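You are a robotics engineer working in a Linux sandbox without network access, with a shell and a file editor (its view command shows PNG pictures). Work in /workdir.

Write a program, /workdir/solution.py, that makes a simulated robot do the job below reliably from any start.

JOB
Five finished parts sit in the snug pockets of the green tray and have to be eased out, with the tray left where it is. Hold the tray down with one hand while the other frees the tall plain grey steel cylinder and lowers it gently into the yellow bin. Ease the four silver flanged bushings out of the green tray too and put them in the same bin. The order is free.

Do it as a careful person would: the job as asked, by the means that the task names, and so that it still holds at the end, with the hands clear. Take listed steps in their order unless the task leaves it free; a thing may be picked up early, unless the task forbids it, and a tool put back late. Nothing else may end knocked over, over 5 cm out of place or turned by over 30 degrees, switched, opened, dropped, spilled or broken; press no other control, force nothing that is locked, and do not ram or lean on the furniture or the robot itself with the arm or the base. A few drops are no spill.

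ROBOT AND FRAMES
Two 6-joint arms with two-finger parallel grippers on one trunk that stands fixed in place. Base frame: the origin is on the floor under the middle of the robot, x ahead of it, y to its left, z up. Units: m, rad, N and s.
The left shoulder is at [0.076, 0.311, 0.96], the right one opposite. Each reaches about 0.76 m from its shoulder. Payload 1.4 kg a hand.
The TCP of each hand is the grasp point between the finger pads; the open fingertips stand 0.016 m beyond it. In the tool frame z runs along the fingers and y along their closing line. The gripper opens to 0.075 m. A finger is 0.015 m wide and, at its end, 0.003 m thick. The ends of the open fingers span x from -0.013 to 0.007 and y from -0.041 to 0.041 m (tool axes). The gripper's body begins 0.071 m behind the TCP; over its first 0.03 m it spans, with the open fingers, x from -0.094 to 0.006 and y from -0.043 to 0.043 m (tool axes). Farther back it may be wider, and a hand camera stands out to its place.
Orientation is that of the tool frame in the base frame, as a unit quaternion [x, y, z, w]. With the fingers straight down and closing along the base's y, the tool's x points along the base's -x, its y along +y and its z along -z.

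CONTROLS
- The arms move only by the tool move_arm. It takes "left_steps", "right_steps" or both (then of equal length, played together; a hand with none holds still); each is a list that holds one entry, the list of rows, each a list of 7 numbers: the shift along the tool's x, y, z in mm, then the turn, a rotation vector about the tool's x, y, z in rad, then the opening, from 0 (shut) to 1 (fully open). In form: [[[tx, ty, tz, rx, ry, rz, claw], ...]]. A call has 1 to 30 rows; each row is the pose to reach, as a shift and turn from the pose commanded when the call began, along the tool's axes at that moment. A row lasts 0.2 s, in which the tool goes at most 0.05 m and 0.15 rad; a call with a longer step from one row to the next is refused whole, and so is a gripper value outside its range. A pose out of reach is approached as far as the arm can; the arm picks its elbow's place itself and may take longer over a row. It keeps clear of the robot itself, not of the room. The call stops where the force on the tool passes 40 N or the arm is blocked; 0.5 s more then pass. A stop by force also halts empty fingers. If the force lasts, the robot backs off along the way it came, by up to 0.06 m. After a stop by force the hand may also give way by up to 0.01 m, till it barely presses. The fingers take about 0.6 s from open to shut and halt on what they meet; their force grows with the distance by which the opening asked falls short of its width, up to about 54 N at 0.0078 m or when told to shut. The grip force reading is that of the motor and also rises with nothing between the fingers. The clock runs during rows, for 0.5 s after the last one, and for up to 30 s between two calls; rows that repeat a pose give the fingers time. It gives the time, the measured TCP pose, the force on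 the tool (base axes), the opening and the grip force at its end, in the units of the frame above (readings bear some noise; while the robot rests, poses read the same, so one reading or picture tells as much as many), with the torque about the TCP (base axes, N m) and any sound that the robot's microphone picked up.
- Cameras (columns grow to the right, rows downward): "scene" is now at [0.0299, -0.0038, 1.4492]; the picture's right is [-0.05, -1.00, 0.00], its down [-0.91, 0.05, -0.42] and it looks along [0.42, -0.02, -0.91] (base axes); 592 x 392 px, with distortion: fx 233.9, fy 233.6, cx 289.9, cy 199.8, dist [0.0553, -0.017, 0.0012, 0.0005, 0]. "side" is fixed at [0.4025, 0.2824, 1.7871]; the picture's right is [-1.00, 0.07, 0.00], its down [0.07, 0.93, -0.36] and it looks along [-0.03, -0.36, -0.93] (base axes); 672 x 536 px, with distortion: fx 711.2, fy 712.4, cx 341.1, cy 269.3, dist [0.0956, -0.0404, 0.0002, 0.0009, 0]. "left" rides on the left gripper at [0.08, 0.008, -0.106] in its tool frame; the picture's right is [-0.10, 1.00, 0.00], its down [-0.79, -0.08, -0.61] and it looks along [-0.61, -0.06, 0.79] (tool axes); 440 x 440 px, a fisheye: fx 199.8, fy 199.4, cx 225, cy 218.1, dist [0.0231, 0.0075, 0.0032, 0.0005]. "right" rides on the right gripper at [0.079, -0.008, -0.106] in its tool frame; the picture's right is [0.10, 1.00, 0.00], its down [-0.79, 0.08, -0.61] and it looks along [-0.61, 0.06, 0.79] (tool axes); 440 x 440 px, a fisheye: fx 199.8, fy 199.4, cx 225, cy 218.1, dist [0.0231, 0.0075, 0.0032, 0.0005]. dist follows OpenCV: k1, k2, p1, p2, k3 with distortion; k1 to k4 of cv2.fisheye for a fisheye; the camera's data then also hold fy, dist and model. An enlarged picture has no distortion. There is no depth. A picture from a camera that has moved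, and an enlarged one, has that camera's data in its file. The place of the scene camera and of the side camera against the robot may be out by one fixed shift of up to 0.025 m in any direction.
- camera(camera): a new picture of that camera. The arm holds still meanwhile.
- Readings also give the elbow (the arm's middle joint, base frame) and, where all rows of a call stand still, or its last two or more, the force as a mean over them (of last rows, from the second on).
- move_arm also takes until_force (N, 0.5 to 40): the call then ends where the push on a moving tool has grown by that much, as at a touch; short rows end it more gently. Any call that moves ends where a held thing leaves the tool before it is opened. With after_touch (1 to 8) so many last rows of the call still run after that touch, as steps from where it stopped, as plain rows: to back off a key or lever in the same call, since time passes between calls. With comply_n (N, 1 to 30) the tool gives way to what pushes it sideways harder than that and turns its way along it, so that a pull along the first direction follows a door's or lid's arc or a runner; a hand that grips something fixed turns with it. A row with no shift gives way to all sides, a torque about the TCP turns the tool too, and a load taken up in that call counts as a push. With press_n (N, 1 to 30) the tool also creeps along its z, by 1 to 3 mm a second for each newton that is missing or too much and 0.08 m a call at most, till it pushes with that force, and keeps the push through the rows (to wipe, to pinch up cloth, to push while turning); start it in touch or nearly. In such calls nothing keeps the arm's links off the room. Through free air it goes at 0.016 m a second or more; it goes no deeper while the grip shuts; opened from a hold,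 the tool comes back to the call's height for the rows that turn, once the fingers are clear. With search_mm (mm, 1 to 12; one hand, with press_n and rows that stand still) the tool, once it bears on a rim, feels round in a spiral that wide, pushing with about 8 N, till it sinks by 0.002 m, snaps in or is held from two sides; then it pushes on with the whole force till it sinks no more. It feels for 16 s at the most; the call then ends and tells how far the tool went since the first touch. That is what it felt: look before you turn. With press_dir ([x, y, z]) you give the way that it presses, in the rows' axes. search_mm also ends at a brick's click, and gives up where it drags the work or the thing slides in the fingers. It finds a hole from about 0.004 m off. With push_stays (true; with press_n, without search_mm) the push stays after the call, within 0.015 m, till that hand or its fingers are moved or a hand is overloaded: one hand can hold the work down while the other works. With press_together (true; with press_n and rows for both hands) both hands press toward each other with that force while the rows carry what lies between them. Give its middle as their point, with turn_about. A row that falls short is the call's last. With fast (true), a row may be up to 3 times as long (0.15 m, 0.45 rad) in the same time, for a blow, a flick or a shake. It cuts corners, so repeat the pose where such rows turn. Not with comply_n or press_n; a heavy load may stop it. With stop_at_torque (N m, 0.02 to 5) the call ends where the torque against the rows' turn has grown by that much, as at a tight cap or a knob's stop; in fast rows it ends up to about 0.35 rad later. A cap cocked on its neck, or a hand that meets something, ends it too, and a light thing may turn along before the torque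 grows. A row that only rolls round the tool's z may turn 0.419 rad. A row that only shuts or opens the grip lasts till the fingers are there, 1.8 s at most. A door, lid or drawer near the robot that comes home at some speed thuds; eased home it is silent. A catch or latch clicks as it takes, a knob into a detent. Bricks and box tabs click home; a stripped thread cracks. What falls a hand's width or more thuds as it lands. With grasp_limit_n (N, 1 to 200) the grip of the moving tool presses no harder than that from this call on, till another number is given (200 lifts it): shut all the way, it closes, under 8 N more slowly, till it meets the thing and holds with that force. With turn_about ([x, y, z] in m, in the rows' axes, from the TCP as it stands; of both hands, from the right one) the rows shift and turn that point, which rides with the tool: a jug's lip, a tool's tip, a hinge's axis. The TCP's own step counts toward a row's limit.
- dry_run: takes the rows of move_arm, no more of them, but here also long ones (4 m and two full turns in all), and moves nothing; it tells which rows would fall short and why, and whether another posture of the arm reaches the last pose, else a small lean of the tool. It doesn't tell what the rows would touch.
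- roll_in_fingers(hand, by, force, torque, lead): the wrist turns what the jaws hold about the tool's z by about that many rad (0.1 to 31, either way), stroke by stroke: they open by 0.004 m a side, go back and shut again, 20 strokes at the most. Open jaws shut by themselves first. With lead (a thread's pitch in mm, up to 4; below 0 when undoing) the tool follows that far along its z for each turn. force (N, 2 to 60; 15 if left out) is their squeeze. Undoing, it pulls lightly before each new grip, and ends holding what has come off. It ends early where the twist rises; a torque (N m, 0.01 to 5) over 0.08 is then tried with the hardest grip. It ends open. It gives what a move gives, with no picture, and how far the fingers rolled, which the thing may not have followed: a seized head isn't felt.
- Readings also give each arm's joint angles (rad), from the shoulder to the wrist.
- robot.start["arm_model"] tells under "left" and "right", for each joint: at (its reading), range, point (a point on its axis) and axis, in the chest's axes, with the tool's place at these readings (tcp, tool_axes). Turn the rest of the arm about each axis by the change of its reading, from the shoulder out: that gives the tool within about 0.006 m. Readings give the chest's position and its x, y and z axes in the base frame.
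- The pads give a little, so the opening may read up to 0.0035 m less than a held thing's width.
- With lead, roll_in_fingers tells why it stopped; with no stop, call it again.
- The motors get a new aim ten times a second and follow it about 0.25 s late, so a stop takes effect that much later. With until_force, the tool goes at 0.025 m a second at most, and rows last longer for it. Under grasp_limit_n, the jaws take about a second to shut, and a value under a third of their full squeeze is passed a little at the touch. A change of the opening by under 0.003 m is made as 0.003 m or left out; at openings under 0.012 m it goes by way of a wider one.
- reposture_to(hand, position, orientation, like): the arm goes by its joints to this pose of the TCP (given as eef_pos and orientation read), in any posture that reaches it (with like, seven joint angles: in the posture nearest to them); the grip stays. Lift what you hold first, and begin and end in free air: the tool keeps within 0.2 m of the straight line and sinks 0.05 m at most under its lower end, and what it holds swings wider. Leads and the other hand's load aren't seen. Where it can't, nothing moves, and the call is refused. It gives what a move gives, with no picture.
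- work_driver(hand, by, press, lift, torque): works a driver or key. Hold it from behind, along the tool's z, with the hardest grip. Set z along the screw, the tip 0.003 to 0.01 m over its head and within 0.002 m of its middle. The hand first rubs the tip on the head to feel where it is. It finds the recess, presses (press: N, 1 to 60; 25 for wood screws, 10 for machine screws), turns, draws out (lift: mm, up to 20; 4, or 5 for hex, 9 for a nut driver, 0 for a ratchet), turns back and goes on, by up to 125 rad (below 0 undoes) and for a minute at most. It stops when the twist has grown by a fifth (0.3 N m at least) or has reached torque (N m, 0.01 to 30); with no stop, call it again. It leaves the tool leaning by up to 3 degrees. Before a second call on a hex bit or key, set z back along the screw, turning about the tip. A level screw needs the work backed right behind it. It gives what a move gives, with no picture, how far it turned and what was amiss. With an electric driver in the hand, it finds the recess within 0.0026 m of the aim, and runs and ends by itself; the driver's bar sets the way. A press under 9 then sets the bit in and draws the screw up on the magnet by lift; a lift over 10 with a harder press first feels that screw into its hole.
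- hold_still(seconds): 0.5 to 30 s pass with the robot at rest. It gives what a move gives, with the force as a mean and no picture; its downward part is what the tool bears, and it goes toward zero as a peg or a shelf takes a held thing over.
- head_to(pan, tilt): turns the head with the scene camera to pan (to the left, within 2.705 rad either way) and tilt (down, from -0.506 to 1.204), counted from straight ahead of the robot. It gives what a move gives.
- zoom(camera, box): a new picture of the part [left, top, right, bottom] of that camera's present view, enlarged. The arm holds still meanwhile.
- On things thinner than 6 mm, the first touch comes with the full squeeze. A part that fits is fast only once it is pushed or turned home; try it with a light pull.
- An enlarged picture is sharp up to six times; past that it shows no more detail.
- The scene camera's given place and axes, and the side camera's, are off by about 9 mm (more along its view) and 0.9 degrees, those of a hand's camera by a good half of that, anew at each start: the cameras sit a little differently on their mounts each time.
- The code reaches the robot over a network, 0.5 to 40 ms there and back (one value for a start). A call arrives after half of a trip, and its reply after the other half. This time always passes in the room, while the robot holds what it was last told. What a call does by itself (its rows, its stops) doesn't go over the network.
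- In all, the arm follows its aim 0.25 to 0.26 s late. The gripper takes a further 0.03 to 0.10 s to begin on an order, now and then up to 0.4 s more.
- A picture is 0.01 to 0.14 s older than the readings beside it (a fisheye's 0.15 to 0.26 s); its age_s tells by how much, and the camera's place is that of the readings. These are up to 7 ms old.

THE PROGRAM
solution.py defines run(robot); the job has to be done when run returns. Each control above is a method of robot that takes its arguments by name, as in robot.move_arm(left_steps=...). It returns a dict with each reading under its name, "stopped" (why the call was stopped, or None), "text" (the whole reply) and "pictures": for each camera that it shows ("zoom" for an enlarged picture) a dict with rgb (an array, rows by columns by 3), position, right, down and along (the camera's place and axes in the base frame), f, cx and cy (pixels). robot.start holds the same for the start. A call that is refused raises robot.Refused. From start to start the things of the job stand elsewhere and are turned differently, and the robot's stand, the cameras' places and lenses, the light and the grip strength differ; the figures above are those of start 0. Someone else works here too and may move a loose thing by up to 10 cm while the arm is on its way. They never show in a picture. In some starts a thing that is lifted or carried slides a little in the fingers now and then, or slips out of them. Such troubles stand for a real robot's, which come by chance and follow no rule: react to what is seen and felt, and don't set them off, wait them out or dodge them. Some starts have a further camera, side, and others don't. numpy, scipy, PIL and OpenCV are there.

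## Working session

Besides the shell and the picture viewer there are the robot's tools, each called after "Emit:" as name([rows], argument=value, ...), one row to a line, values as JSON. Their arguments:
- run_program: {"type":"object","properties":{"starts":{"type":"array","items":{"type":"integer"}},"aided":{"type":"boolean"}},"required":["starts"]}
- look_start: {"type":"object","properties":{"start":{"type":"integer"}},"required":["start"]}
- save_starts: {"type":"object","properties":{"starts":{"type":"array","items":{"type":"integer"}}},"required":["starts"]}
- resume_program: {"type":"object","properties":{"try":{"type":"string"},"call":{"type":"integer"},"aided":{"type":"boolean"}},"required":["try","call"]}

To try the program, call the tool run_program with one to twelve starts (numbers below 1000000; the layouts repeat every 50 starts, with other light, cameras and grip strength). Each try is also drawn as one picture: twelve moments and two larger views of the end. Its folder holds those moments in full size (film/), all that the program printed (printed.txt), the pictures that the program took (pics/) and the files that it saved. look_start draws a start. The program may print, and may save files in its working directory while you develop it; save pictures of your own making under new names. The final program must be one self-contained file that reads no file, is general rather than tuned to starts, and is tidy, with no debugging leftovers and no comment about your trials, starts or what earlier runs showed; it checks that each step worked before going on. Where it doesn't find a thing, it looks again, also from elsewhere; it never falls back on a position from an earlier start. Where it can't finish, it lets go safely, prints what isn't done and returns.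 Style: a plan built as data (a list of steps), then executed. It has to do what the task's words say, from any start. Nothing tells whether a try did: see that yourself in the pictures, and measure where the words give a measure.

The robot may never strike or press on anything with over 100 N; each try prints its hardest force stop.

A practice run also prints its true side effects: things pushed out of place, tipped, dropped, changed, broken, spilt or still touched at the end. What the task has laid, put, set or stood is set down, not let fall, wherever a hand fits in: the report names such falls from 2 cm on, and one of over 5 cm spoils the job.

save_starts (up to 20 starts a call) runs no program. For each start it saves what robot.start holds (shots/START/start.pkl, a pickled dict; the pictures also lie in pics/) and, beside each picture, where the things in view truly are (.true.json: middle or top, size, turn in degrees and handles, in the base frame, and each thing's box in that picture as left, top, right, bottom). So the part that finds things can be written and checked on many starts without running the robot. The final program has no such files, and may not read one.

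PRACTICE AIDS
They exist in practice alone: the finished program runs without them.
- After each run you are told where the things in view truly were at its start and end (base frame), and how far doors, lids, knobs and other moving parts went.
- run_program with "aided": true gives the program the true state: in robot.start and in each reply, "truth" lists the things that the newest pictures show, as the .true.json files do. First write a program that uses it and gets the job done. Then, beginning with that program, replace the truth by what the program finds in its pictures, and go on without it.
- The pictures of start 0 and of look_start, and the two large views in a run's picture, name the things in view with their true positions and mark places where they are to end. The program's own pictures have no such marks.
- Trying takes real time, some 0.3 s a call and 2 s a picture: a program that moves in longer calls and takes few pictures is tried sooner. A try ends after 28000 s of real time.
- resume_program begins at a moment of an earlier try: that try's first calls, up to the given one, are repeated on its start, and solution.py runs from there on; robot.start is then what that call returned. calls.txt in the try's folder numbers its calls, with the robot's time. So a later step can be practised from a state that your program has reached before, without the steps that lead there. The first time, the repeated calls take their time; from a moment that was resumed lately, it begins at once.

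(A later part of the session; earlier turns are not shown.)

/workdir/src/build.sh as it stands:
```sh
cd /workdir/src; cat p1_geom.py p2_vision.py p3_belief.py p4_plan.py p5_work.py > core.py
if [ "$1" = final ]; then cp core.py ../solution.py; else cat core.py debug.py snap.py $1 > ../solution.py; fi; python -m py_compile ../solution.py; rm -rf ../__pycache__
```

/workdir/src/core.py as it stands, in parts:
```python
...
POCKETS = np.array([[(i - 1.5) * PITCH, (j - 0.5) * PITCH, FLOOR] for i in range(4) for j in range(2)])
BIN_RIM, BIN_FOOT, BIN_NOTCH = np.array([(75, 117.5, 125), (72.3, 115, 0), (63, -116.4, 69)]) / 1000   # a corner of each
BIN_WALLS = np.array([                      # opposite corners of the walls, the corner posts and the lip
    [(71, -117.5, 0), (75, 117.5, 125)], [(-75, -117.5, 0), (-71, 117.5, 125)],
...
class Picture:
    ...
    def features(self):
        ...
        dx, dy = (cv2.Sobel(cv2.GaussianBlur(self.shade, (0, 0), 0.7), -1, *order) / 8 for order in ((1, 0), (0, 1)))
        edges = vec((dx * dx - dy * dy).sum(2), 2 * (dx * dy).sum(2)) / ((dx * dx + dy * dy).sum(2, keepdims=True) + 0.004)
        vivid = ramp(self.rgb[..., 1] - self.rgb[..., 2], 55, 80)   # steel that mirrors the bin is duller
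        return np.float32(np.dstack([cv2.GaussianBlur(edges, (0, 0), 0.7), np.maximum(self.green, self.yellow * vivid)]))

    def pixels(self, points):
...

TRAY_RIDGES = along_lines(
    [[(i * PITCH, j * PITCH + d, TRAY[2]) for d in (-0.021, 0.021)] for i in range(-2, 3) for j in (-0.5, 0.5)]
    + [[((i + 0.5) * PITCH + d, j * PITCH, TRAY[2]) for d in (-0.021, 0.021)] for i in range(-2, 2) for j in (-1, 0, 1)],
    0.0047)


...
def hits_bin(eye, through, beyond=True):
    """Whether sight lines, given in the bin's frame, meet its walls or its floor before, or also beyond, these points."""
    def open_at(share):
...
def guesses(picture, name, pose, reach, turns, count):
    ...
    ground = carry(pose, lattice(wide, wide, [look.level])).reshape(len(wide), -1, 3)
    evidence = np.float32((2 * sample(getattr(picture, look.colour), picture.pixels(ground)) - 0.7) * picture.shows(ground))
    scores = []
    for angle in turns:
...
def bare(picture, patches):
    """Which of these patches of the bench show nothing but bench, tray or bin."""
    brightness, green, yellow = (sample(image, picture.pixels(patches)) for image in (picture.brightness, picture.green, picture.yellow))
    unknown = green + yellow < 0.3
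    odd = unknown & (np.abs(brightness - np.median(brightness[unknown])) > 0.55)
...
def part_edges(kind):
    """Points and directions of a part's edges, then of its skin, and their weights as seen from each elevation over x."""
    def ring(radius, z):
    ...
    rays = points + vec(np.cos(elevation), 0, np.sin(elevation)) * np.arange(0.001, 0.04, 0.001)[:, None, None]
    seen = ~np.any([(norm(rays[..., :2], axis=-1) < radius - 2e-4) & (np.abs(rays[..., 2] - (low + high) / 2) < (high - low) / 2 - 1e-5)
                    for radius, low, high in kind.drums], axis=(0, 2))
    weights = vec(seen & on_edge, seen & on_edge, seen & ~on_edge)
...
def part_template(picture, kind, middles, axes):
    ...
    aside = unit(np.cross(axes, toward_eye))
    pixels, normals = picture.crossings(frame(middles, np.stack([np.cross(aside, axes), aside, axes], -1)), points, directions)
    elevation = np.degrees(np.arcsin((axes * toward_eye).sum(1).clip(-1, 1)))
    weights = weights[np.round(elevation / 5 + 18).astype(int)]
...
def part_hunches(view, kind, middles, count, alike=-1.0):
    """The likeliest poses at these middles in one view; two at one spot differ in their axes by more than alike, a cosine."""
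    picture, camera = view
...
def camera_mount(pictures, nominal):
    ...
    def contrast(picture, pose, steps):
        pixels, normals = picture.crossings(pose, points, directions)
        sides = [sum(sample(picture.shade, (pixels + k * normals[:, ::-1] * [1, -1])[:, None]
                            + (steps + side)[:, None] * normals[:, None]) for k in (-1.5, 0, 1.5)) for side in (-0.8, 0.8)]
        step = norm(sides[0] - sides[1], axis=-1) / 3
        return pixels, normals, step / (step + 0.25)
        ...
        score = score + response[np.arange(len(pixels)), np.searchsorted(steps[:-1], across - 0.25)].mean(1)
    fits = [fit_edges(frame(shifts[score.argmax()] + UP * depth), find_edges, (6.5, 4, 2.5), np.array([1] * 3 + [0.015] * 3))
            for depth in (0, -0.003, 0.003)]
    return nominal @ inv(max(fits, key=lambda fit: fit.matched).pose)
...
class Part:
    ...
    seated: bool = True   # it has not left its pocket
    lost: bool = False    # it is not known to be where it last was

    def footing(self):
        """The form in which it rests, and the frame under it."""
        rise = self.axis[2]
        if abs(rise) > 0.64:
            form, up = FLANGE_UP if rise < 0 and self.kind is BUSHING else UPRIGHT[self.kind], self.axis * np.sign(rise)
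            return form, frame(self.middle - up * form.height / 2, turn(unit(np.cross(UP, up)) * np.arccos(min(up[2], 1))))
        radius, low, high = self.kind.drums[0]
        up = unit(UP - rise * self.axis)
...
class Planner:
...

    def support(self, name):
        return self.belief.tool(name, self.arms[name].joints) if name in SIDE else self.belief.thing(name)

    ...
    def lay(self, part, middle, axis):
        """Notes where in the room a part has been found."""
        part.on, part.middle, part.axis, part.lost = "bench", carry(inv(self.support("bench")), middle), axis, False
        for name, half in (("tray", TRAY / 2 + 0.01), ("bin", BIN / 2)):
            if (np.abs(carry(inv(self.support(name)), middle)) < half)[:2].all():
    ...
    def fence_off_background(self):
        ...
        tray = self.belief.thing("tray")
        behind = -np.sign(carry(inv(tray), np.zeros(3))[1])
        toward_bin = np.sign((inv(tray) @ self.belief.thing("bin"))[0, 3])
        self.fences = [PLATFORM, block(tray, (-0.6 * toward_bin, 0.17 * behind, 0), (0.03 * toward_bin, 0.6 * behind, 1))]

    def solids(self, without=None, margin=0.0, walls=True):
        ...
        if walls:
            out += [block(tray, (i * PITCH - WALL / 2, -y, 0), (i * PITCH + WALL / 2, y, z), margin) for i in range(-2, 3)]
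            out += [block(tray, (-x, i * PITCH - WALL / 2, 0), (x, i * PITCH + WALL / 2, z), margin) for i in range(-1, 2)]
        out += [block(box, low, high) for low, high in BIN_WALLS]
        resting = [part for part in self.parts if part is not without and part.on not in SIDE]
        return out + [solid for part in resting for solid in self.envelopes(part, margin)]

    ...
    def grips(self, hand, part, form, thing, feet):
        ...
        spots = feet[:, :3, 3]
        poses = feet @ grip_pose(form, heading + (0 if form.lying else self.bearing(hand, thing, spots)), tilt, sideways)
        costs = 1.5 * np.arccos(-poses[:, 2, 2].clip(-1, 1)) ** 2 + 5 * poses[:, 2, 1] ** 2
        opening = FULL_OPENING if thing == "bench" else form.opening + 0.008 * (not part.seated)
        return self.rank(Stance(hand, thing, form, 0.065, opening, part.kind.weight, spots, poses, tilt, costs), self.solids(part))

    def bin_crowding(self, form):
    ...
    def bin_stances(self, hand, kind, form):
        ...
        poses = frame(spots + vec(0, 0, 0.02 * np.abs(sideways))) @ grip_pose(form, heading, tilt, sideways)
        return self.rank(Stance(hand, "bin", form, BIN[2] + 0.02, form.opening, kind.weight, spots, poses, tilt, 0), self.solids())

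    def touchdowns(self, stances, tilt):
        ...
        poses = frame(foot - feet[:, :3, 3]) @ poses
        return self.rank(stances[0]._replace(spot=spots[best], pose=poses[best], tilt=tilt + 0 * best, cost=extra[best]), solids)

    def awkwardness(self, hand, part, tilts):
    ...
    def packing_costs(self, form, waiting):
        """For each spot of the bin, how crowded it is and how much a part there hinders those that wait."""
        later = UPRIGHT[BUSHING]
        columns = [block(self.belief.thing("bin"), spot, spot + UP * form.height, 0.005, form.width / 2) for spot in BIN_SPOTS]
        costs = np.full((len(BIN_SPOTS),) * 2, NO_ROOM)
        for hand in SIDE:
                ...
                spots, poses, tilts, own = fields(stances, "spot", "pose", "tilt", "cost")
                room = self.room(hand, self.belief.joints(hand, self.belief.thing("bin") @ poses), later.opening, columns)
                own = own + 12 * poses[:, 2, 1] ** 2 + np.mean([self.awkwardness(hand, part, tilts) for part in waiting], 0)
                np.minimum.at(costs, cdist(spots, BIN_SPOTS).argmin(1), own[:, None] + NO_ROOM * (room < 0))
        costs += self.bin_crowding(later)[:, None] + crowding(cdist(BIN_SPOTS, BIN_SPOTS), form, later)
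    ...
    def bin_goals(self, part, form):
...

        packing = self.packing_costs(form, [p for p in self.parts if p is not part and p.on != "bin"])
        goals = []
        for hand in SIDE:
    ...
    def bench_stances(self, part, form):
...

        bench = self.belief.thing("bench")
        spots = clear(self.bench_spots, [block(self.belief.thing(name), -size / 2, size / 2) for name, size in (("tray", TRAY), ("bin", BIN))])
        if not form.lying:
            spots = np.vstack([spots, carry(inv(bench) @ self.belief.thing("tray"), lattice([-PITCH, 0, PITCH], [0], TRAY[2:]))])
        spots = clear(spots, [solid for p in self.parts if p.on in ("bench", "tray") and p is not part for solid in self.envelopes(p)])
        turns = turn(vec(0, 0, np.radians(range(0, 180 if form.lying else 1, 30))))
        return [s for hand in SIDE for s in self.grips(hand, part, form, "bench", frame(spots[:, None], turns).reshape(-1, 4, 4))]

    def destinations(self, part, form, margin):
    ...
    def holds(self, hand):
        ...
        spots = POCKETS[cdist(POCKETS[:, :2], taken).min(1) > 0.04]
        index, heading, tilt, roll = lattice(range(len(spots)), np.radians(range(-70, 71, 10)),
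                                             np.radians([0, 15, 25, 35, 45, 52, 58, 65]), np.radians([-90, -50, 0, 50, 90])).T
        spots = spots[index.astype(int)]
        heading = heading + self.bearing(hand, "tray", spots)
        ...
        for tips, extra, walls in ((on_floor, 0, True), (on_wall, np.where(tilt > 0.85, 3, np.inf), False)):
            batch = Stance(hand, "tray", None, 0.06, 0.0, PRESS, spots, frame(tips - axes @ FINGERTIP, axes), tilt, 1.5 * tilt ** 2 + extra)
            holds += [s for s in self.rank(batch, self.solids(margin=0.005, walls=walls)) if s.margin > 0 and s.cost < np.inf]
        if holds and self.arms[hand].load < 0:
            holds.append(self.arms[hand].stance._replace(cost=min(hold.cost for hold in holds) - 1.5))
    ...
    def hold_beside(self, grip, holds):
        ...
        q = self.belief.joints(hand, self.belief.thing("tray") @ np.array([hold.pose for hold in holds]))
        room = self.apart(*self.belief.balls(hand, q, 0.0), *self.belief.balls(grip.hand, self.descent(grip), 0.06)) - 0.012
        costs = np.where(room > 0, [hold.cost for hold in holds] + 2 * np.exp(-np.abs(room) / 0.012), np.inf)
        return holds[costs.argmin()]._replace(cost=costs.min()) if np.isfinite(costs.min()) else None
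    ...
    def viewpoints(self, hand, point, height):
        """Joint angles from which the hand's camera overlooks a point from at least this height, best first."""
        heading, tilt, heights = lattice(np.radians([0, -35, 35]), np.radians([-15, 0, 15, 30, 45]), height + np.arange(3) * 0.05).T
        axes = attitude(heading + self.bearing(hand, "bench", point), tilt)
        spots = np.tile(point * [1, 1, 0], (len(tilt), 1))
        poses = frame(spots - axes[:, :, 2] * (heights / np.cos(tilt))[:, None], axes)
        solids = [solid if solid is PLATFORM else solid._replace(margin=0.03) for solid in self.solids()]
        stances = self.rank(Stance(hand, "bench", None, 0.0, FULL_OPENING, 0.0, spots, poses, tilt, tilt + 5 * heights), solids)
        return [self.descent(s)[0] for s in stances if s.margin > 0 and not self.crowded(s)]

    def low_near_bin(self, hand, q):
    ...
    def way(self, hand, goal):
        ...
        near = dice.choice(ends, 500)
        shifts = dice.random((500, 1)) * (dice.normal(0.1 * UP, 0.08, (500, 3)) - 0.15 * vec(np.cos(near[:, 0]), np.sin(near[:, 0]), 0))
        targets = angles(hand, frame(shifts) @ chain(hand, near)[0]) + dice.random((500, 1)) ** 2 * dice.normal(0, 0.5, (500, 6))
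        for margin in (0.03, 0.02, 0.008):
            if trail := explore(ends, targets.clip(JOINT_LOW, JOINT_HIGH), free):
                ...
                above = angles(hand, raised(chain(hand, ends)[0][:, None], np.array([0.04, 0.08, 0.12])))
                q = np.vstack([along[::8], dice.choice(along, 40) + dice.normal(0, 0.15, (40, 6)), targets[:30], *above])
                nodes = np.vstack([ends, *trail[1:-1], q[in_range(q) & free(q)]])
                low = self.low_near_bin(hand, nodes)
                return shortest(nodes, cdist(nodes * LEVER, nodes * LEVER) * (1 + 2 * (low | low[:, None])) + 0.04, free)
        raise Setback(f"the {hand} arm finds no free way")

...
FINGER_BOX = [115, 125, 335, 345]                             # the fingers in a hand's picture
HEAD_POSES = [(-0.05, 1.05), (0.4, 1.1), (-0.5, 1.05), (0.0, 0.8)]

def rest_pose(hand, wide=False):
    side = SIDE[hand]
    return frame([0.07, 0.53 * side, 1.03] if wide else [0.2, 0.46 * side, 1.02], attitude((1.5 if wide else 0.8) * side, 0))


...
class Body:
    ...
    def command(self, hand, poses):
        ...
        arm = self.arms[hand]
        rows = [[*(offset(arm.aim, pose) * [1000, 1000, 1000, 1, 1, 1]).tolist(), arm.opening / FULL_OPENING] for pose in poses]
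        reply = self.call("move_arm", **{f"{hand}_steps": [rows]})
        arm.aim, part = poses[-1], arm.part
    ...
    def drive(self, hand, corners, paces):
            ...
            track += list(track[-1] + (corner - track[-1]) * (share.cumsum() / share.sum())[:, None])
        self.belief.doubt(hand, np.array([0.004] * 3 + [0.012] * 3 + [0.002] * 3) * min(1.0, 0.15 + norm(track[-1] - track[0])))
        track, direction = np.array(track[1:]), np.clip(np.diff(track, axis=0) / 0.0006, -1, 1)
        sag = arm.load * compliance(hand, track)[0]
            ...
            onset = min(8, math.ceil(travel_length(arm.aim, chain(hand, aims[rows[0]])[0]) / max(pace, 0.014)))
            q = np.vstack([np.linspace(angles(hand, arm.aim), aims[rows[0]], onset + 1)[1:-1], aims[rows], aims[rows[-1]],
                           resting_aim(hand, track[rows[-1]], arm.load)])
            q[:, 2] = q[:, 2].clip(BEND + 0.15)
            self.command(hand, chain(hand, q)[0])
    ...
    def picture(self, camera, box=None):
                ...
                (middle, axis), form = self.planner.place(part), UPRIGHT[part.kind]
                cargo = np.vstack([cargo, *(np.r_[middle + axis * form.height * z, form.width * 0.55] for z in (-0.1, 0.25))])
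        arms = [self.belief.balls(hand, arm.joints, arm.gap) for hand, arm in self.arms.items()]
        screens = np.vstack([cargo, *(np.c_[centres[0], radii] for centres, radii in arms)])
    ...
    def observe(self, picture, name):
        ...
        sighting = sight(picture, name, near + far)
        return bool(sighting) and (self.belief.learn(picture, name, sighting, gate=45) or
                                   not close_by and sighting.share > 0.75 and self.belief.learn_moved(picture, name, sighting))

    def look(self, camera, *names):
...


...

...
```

```bash
cd /workdir/src; cat > /tmp/e.py <<'EOF'
from ed import *
sub('p1_geom.py',
("""BIN_RIM, BIN_FOOT, BIN_NOTCH = np.array([(75, 117.5, 125), (72.3, 115, 0), (63, -116.4, 69)]) / 1000   # a corner of each
""","""BIN_RIM, BIN_FOOT, BIN_NOTCH = np.array([   # a corner of each
    (75, 117.5, 125), (72.3, 115, 0), (63, -116.4, 69)]) / 1000
"""))
sub('p2_vision.py',
("""        edges = vec((dx * dx - dy * dy).sum(2), 2 * (dx * dy).sum(2)) / ((dx * dx + dy * dy).sum(2, keepdims=True) + 0.004)
""","""        strength = (dx * dx + dy * dy).sum(2, keepdims=True)
        edges = vec((dx * dx - dy * dy).sum(2), 2 * (dx * dy).sum(2)) / (strength + 0.004)
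"""),
("""        return np.float32(np.dstack([cv2.GaussianBlur(edges, (0, 0), 0.7), np.maximum(self.green, self.yellow * vivid)]))
""","""        plastic = np.maximum(self.green, self.yellow * vivid)
        return np.float32(np.dstack([cv2.GaussianBlur(edges, (0, 0), 0.7), plastic]))
"""),
("""TRAY_RIDGES = along_lines(
    [[(i * PITCH, j * PITCH + d, TRAY[2]) for d in (-0.021, 0.021)] for i in range(-2, 3) for j in (-0.5, 0.5)]
    + [[((i + 0.5) * PITCH + d, j * PITCH, TRAY[2]) for d in (-0.021, 0.021)] for i in range(-2, 2) for j in (-1, 0, 1)],
    0.0047)
""","""RIDGE_ENDS = (-0.021, 0.021)
TRAY_RIDGES = along_lines(
    [[(i * PITCH, j * PITCH + d, TRAY[2]) for d in RIDGE_ENDS] for i in range(-2, 3) for j in (-0.5, 0.5)]
    + [[((i + 0.5) * PITCH + d, j * PITCH, TRAY[2]) for d in RIDGE_ENDS] for i in range(-2, 2) for j in (-1, 0, 1)],
    0.0047)
"""),
('''    """Whether sight lines, given in the bin's frame, meet its walls or its floor before, or also beyond, these points."""''',
 '''    """Whether sight lines, given in the bin's frame, meet its walls or floor before, or also beyond, these points."""'''),
("""    evidence = np.float32((2 * sample(getattr(picture, look.colour), picture.pixels(ground)) - 0.7) * picture.shows(ground))
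""","""    colour = sample(getattr(picture, look.colour), picture.pixels(ground))
    evidence = np.float32((2 * colour - 0.7) * picture.shows(ground))
"""),
("""    brightness, green, yellow = (sample(image, picture.pixels(patches)) for image in (picture.brightness, picture.green, picture.yellow))
""","""    pixels = picture.pixels(patches)
    brightness, green, yellow = (sample(image, pixels) for image in (picture.brightness, picture.green, picture.yellow))
"""),
('''    """Points and directions of a part's edges, then of its skin, and their weights as seen from each elevation over x."""''',
 '''    """Points and directions of a part's edges and skin, and their weights as seen from each elevation over x."""'''),
("""    seen = ~np.any([(norm(rays[..., :2], axis=-1) < radius - 2e-4) & (np.abs(rays[..., 2] - (low + high) / 2) < (high - low) / 2 - 1e-5)
""","""    off_axis, heights = norm(rays[..., :2], axis=-1), rays[..., 2]
    seen = ~np.any([(off_axis < radius - 2e-4) & (heights > low + 1e-5) & (heights < high - 1e-5)
"""),
("""    pixels, normals = picture.crossings(frame(middles, np.stack([np.cross(aside, axes), aside, axes], -1)), points, directions)
""","""    poses = frame(middles, np.stack([np.cross(aside, axes), aside, axes], -1))
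    pixels, normals = picture.crossings(poses, points, directions)
"""),
('''    """The likeliest poses at these middles in one view; two at one spot differ in their axes by more than alike, a cosine."""''',
 '''    """The likeliest poses at these middles in one view; at one spot, their axes are less alike than that cosine."""'''),
("""        sides = [sum(sample(picture.shade, (pixels + k * normals[:, ::-1] * [1, -1])[:, None]
                            + (steps + side)[:, None] * normals[:, None]) for k in (-1.5, 0, 1.5)) for side in (-0.8, 0.8)]
""","""        starts = [(pixels + along * normals[:, ::-1] * [1, -1])[:, None] for along in (-1.5, 0, 1.5)]
        sides = [sum(sample(picture.shade, start + (steps + side)[:, None] * normals[:, None]) for start in starts)
                 for side in (-0.8, 0.8)]
"""),
("""    fits = [fit_edges(frame(shifts[score.argmax()] + UP * depth), find_edges, (6.5, 4, 2.5), np.array([1] * 3 + [0.015] * 3))
""","""    leeway = np.array([1] * 3 + [0.015] * 3)
    fits = [fit_edges(frame(shifts[score.argmax()] + UP * depth), find_edges, (6.5, 4, 2.5), leeway)
"""))
sub('p3_belief.py',
("""            form, up = FLANGE_UP if rise < 0 and self.kind is BUSHING else UPRIGHT[self.kind], self.axis * np.sign(rise)
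            return form, frame(self.middle - up * form.height / 2, turn(unit(np.cross(UP, up)) * np.arccos(min(up[2], 1))))
""","""            form = FLANGE_UP if rise < 0 and self.kind is BUSHING else UPRIGHT[self.kind]
            up = self.axis * np.sign(rise)
            lean = unit(np.cross(UP, up)) * np.arccos(min(up[2], 1))
            return form, frame(self.middle - up * form.height / 2, turn(lean))
"""),
("""    lost: bool = False    # it is not known to be where it last was
""","""    lost: bool = False    # it is not known to be where it last was
    searches: int = 0     # made for it in vain

    @property
    def missing(self):
        return self.searches >= 2
"""))
sub('p4_plan.py',
("""        part.on, part.middle, part.axis, part.lost = "bench", carry(inv(self.support("bench")), middle), axis, False
""","""        part.on, part.middle, part.axis = "bench", carry(inv(self.support("bench")), middle), axis
        part.lost, part.searches = False, 0
"""),
("""        self.fences = [PLATFORM, block(tray, (-0.6 * toward_bin, 0.17 * behind, 0), (0.03 * toward_bin, 0.6 * behind, 1))]
""","""        background = block(tray, (-0.6 * toward_bin, 0.17 * away, 0), (0.03 * toward_bin, 0.6 * away, 1))
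        self.fences = [PLATFORM, background]
"""),
("""        behind = -np.sign(carry(inv(tray), np.zeros(3))[1])
""","""        away = -np.sign(carry(inv(tray), np.zeros(3))[1])
"""),
("""            out += [block(tray, (i * PITCH - WALL / 2, -y, 0), (i * PITCH + WALL / 2, y, z), margin) for i in range(-2, 3)]
            out += [block(tray, (-x, i * PITCH - WALL / 2, 0), (x, i * PITCH + WALL / 2, z), margin) for i in range(-1, 2)]
""","""            lines = PITCH * np.arange(-2, 3)
            out += [block(tray, (at - WALL / 2, -y, 0), (at + WALL / 2, y, z), margin) for at in lines]
            out += [block(tray, (-x, at - WALL / 2, 0), (x, at + WALL / 2, z), margin) for at in lines[1:-1]]
"""),
("""        resting = [part for part in self.parts if part is not without and part.on not in SIDE]
""","""        resting = [part for part in self.parts if part is not without and part.on not in SIDE and not part.missing]
"""),
("""        poses = feet @ grip_pose(form, heading + (0 if form.lying else self.bearing(hand, thing, spots)), tilt, sideways)
""","""        heading = heading + (0 if form.lying else self.bearing(hand, thing, spots))
        poses = feet @ grip_pose(form, heading, tilt, sideways)
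"""),
("""        return self.rank(Stance(hand, thing, form, 0.065, opening, part.kind.weight, spots, poses, tilt, costs), self.solids(part))
""","""        batch = Stance(hand, thing, form, 0.065, opening, part.kind.weight, spots, poses, tilt, costs)
        return self.rank(batch, self.solids(part))
"""),
("""        return self.rank(Stance(hand, "bin", form, BIN[2] + 0.02, form.opening, kind.weight, spots, poses, tilt, 0), self.solids())
""","""        batch = Stance(hand, "bin", form, BIN[2] + 0.02, form.opening, kind.weight, spots, poses, tilt, 0)
        return self.rank(batch, self.solids())
"""),
("""        return self.rank(stances[0]._replace(spot=spots[best], pose=poses[best], tilt=tilt + 0 * best, cost=extra[best]), solids)
""","""        batch = stances[0]._replace(spot=spots[best], pose=poses[best], tilt=tilt + 0 * best, cost=extra[best])
        return self.rank(batch, solids)
"""),
("""        later = UPRIGHT[BUSHING]
        columns = [block(self.belief.thing("bin"), spot, spot + UP * form.height, 0.005, form.width / 2) for spot in BIN_SPOTS]
""","""        later, box = UPRIGHT[BUSHING], self.belief.thing("bin")
        columns = [block(box, spot, spot + UP * form.height, 0.005, form.width / 2) for spot in BIN_SPOTS]
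"""),
("""                room = self.room(hand, self.belief.joints(hand, self.belief.thing("bin") @ poses), later.opening, columns)
                own = own + 12 * poses[:, 2, 1] ** 2 + np.mean([self.awkwardness(hand, part, tilts) for part in waiting], 0)
""","""                room = self.room(hand, self.belief.joints(hand, box @ poses), later.opening, columns)
                awkwardness = np.mean([self.awkwardness(hand, part, tilts) for part in waiting], 0)
                own = own + 12 * poses[:, 2, 1] ** 2 + awkwardness
"""),
("""        packing = self.packing_costs(form, [p for p in self.parts if p is not part and p.on != "bin"])
""","""        packing = self.packing_costs(form, [other for other in self.waiting() if other is not part])
"""),
("""    def support(self, name):
""","""    def waiting(self):
        return [part for part in self.parts if part.on != "bin" and not part.missing]

    def support(self, name):
"""),
("""        bench = self.belief.thing("bench")
        spots = clear(self.bench_spots, [block(self.belief.thing(name), -size / 2, size / 2) for name, size in (("tray", TRAY), ("bin", BIN))])
        if not form.lying:
            spots = np.vstack([spots, carry(inv(bench) @ self.belief.thing("tray"), lattice([-PITCH, 0, PITCH], [0], TRAY[2:]))])
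        spots = clear(spots, [solid for p in self.parts if p.on in ("bench", "tray") and p is not part for solid in self.envelopes(p)])
        turns = turn(vec(0, 0, np.radians(range(0, 180 if form.lying else 1, 30))))
        return [s for hand in SIDE for s in self.grips(hand, part, form, "bench", frame(spots[:, None], turns).reshape(-1, 4, 4))]
""","""        bench, tray, box = map(self.belief.thing, ("bench", "tray", "bin"))
        spots = clear(self.bench_spots, [block(tray, -TRAY / 2, TRAY / 2), block(box, -BIN / 2, BIN / 2)])
        if not form.lying:
            spots = np.vstack([spots, carry(inv(bench) @ tray, lattice([-PITCH, 0, PITCH], [0], TRAY[2:]))])
        neighbours = [other for other in self.waiting() if other is not part]
        spots = clear(spots, [solid for other in neighbours for solid in self.envelopes(other)])
        turns = turn(vec(0, 0, np.radians(range(0, 180 if form.lying else 1, 30))))
        feet = frame(spots[:, None], turns).reshape(-1, 4, 4)
        return [stance for hand in SIDE for stance in self.grips(hand, part, form, "bench", feet)]
"""),
("""        index, heading, tilt, roll = lattice(range(len(spots)), np.radians(range(-70, 71, 10)),
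                                             np.radians([0, 15, 25, 35, 45, 52, 58, 65]), np.radians([-90, -50, 0, 50, 90])).T
""","""        tilts, rolls = np.radians([0, 15, 25, 35, 45, 52, 58, 65]), np.radians([-90, -50, 0, 50, 90])
        index, heading, tilt, roll = lattice(range(len(spots)), np.radians(range(-70, 71, 10)), tilts, rolls).T
"""),
("""            batch = Stance(hand, "tray", None, 0.06, 0.0, PRESS, spots, frame(tips - axes @ FINGERTIP, axes), tilt, 1.5 * tilt ** 2 + extra)
            holds += [s for s in self.rank(batch, self.solids(margin=0.005, walls=walls)) if s.margin > 0 and s.cost < np.inf]
""","""            poses = frame(tips - axes @ FINGERTIP, axes)
            batch = Stance(hand, "tray", None, 0.06, 0.0, PRESS, spots, poses, tilt, 1.5 * tilt ** 2 + extra)
            holds += [hold for hold in self.rank(batch, self.solids(margin=0.005, walls=walls))
                      if hold.margin > 0 and hold.cost < np.inf]
"""),
("""        room = self.apart(*self.belief.balls(hand, q, 0.0), *self.belief.balls(grip.hand, self.descent(grip), 0.06)) - 0.012
""","""        gripping = self.belief.balls(grip.hand, self.descent(grip), 0.06)
        room = self.apart(*self.belief.balls(hand, q, 0.0), *gripping) - 0.012
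"""),
("""        heading, tilt, heights = lattice(np.radians([0, -35, 35]), np.radians([-15, 0, 15, 30, 45]), height + np.arange(3) * 0.05).T
""","""        heading, tilt, heights = lattice(np.radians([0, -35, 35]), np.radians([-15, 0, 15, 30, 45]),
                                         height + np.arange(3) * 0.05).T
"""),
("""        stances = self.rank(Stance(hand, "bench", None, 0.0, FULL_OPENING, 0.0, spots, poses, tilt, tilt + 5 * heights), solids)
        return [self.descent(s)[0] for s in stances if s.margin > 0 and not self.crowded(s)]
""","""        batch = Stance(hand, "bench", None, 0.0, FULL_OPENING, 0.0, spots, poses, tilt, tilt + 5 * heights)
        return [self.descent(s)[0] for s in self.rank(batch, solids) if s.margin > 0 and not self.crowded(s)]
"""),
("""        shifts = dice.random((500, 1)) * (dice.normal(0.1 * UP, 0.08, (500, 3)) - 0.15 * vec(np.cos(near[:, 0]), np.sin(near[:, 0]), 0))
        targets = angles(hand, frame(shifts) @ chain(hand, near)[0]) + dice.random((500, 1)) ** 2 * dice.normal(0, 0.5, (500, 6))
""","""        outward = vec(np.cos(near[:, 0]), np.sin(near[:, 0]), 0)
        shifts = dice.random((500, 1)) * (dice.normal(0.1 * UP, 0.08, (500, 3)) - 0.15 * outward)
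        twists = dice.random((500, 1)) ** 2 * dice.normal(0, 0.5, (500, 6))
        targets = angles(hand, frame(shifts) @ chain(hand, near)[0]) + twists
"""),
("""                q = np.vstack([along[::8], dice.choice(along, 40) + dice.normal(0, 0.15, (40, 6)), targets[:30], *above])
""","""                beside = dice.choice(along, 40) + dice.normal(0, 0.15, (40, 6))
                q = np.vstack([along[::8], beside, targets[:30], *above])
"""),
("""                return shortest(nodes, cdist(nodes * LEVER, nodes * LEVER) * (1 + 2 * (low | low[:, None])) + 0.04, free)
""","""                lengths = cdist(nodes * LEVER, nodes * LEVER) * (1 + 2 * (low | low[:, None])) + 0.04
                return shortest(nodes, lengths, free)
"""))
sub('p5_work.py',
("""    side = SIDE[hand]
    return frame([0.07, 0.53 * side, 1.03] if wide else [0.2, 0.46 * side, 1.02], attitude((1.5 if wide else 0.8) * side, 0))
""","""    x, y, z, heading = (0.07, 0.53, 1.03, 1.5) if wide else (0.2, 0.46, 1.02, 0.8)
    return frame([x, y * SIDE[hand], z], attitude(heading * SIDE[hand], 0))
"""),
("""        rows = [[*(offset(arm.aim, pose) * [1000, 1000, 1000, 1, 1, 1]).tolist(), arm.opening / FULL_OPENING] for pose in poses]
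""","""        steps = [offset(arm.aim, pose) * [1000, 1000, 1000, 1, 1, 1] for pose in poses]
        rows = [[*step.tolist(), arm.opening / FULL_OPENING] for step in steps]
"""),
("""        self.belief.doubt(hand, np.array([0.004] * 3 + [0.012] * 3 + [0.002] * 3) * min(1.0, 0.15 + norm(track[-1] - track[0])))
""","""        self.belief.doubt(hand, ERROR_DRIFT * min(1.0, 0.15 + norm(track[-1] - track[0])))
"""),
("""HEAD_POSES = [""","""ERROR_DRIFT = np.repeat([0.004, 0.012, 0.002], 3)             # how an arm's errors change over a long move
HEAD_POSES = ["""),
("""            q = np.vstack([np.linspace(angles(hand, arm.aim), aims[rows[0]], onset + 1)[1:-1], aims[rows], aims[rows[-1]],
                           resting_aim(hand, track[rows[-1]], arm.load)])
""","""            run_up = np.linspace(angles(hand, arm.aim), aims[rows[0]], onset + 1)[1:-1]
            q = np.vstack([run_up, aims[rows], aims[rows[-1]], resting_aim(hand, track[rows[-1]], arm.load)])
"""),
("""                cargo = np.vstack([cargo, *(np.r_[middle + axis * form.height * z, form.width * 0.55] for z in (-0.1, 0.25))])
""","""                balls = [np.r_[middle + axis * form.height * share, form.width * 0.55] for share in (-0.1, 0.25)]
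                cargo = np.vstack([cargo, *balls])
"""),
("""        return bool(sighting) and (self.belief.learn(picture, name, sighting, gate=45) or
                                   not close_by and sighting.share > 0.75 and self.belief.learn_moved(picture, name, sighting))
""","""        if not sighting:
            return False
        return (self.belief.learn(picture, name, sighting, gate=45)
                or not close_by and sighting.share > 0.75 and self.belief.learn_moved(picture, name, sighting))
"""),
("""            picture = self.close_up(self.overview, np.vstack([square(self.belief.thing(name)[:3, 3] + 0.03 * UP, 0.19) for name in names]))
""","""            areas = [square(self.belief.thing(name)[:3, 3] + 0.03 * UP, 0.19) for name in names]
            picture = self.close_up(self.overview, np.vstack(areas))
"""),
("""        guess = self.belief.camera(self.overview) @ guesses(self.overview, name, middle, 0.55, np.radians(range(0, 180, 10)), 1)[0]
""","""        rough = guesses(self.overview, name, middle, 0.55, np.radians(range(0, 180, 10)), 1)[0]
        guess, about_turn = self.belief.camera(self.overview) @ rough, frame(rotation=turn(UP * np.pi))
"""),
("""[pose @ frame(rotation=turn(UP * np.pi)) for pose in poses if name == "bin"]""","""[pose @ about_turn for pose in poses if name == "bin"]"""),
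("""[sighting.pose @ frame(rotation=turn(UP * np.pi))]""","""[sighting.pose @ about_turn]"""),
("""        behind = -np.sign(carry(inv(tray), np.zeros(3))[1])
""","""        away = -np.sign(carry(inv(tray), np.zeros(3))[1])
"""),
("""        spots = carry(tray, lattice(np.arange(-0.1, abs(bin_at), 0.025) * np.sign(bin_at), np.arange(-0.05, 0.11, 0.025) * behind, [0]))
""","""        spots = lattice(np.arange(-0.1, abs(bin_at), 0.025), np.arange(-0.05, 0.11, 0.025), [0])
        spots = carry(tray, spots * [np.sign(bin_at), away, 1])
"""),
("""        part.middle, part.axis = stance.spot + aside + UP * form.height / 2, unit(part.axis * ([1, 1, 0] if form.lying else UP))
""","""        part.middle = stance.spot + aside + UP * form.height / 2
        part.axis = unit(part.axis * ([1, 1, 0] if form.lying else UP))
"""),
("""            return part.seated, part.kind is BUSHING, norm(self.planner.place(part)[0] - self.belief.thing("bin")[:3, 3])
""","""            from_bin = norm(self.planner.place(part)[0] - self.belief.thing("bin")[:3, 3])
            return part.seated, part.kind is BUSHING, from_bin
"""),
("""        for part in sorted((part for part in self.parts if part.on != "bin"), key=urgency):
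""","""        for part in sorted(self.planner.waiting(), key=urgency):
"""),
("""        others = [solid for other in self.parts if other is not part for solid in self.planner.envelopes(other)]
""","""        others = [solid for other in self.parts if other is not part and not other.missing
                  for solid in self.planner.envelopes(other)]
"""),
("""        raise Setback(f"the {part.kind.name} is not to be seen")
""","""        part.searches += 1
        raise Setback(f"the {part.kind.name} is not to be seen")
"""),
('''        """Works on till so many parts are in the bin."""''','''        """Works on till so many parts are in the bin; one that stays missing is left till last."""'''),
("""                if part.lost:
                    self.locate(part)
""","""                if part.lost and not (part.missing and self.planner.waiting()):
                    self.locate(part)
"""),
("""does not see the {landmarks[0]}")""","""does not see the {' or the '.join(landmarks)}")"""),
)
EOF
PYTHONPATH=. python /tmp/e.py && bash build.sh; for f in p?_*.py; do awk -v f=$f 'length > 120 {print f ":" NR ": " $0}' $f; done
cat > /tmp/lint.py <<'EOF'
import ast,re,collections
src=open('/workdir/src/core.py').read(); t=ast.parse(src)
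words=collections.Counter(re.findall(r'[A-Za-z_]\w*',re.sub(r'"""[\s\S]*?"""|#.*','',src)))
names=set()
for n in ast.walk(t):
    if isinstance(n,(ast.FunctionDef,ast.ClassDef)): names.add(n.name)
    if isinstance(n,ast.Name) and isinstance(n.ctx,ast.Store): names.add(n.id)
    if isinstance(n,ast.Attribute) and isinstance(n.ctx,ast.Store): names.add(n.attr)
    if isinstance(n,ast.alias): names.add(n.asname or n.name)
    if isinstance(n,ast.arg): names.add(n.arg)
print('once:',[n for n in names if words[n]<2])
for f in ast.walk(t):
    if isinstance(f,ast.FunctionDef):
        st={n.id for n in ast.walk(f) if isinstance(n,ast.Name) and isinstance(n.ctx,ast.Store)}|{a.arg for a in f.args.args}
        ld={n.id for n in ast.walk(f) if isinstance(n,ast.Name) and isinstance(n.ctx,ast.Load)}
        if st-ld-{'_'}: print(f.name,st-ld)
import symtable,builtins
top=symtable.symtable(src,'x','exec'); g={s.get_name() for s in top.get_symbols() if s.is_assigned() or s.is_imported() or s.is_namespace()}
def walk(tb):
    for s in tb.get_symbols():
        if s.is_global() and s.get_name() not in g and not hasattr(builtins,s.get_name()): print('undefined',tb.get_name(),s.get_name())
        if tb is not top and tb.get_type()=='function' and s.is_local() and s.get_name() in g: print('shadow',tb.get_name(),s.get_name())
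    for c in tb.get_children(): walk(c)
walk(top)
EOF
python /tmp/lint.py
```

```text
once: ['run']
shadow nudge x
shadow offset d
shadow distance d
shadow distance x
shadow distance y
shadow distance z
shadow chain z
shadow chain x
shadow genexpr i
shadow angles x
shadow angles y
shadow angles z
shadow genexpr i
shadow genexpr i
shadow along_lines i
shadow pixels x
shadow pixels y
shadow pixels z
shadow fit_edges x
shadow misses x
shadow penalties x
shadow corners x
shadow corners y
shadow open_at x
shadow open_at y
shadow open_at z
shadow guesses x
shadow guesses y
shadow pocket_contents z
shadow part_edges y
shadow ring z
shadow part_template x
shadow part_template y
shadow part_hunches z
shadow thing x
shadow thing y
shadow solids x
shadow solids y
shadow solids z
shadow rank i
shadow rest_pose x
shadow rest_pose y
shadow rest_pose z
shadow drive corners
shadow slide corners
shadow travel corners
```

```bash
cd /workdir/src; cat > /tmp/e.py <<'EOF'
from ed import *
sub('p2_vision.py',
("def corners(corner):","def mirrored(corner):"),
("TOP, BASE = corners(TRAY * [0.5, 0.5, 1]), corners(TRAY * [0.5, 0.5, 0])","TOP, BASE = mirrored(TRAY * [0.5, 0.5, 1]), mirrored(TRAY * [0.5, 0.5, 0])"),
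("RIM, FOOT = corners(BIN_RIM), corners(BIN_FOOT)","RIM, FOOT = mirrored(BIN_RIM), mirrored(BIN_FOOT)"))
EOF
grep -c "def missing" p3_belief.py; grep -n "def corners" p2_vision.py && PYTHONPATH=. python /tmp/e.py; bash build.sh; python /tmp/lint.py | grep -v " [xyzid]$"; ls ../runs | tail -3
```

```text
1
147:def corners(corner):
once: ['run']
035_start227
035_start239
035_start247
```

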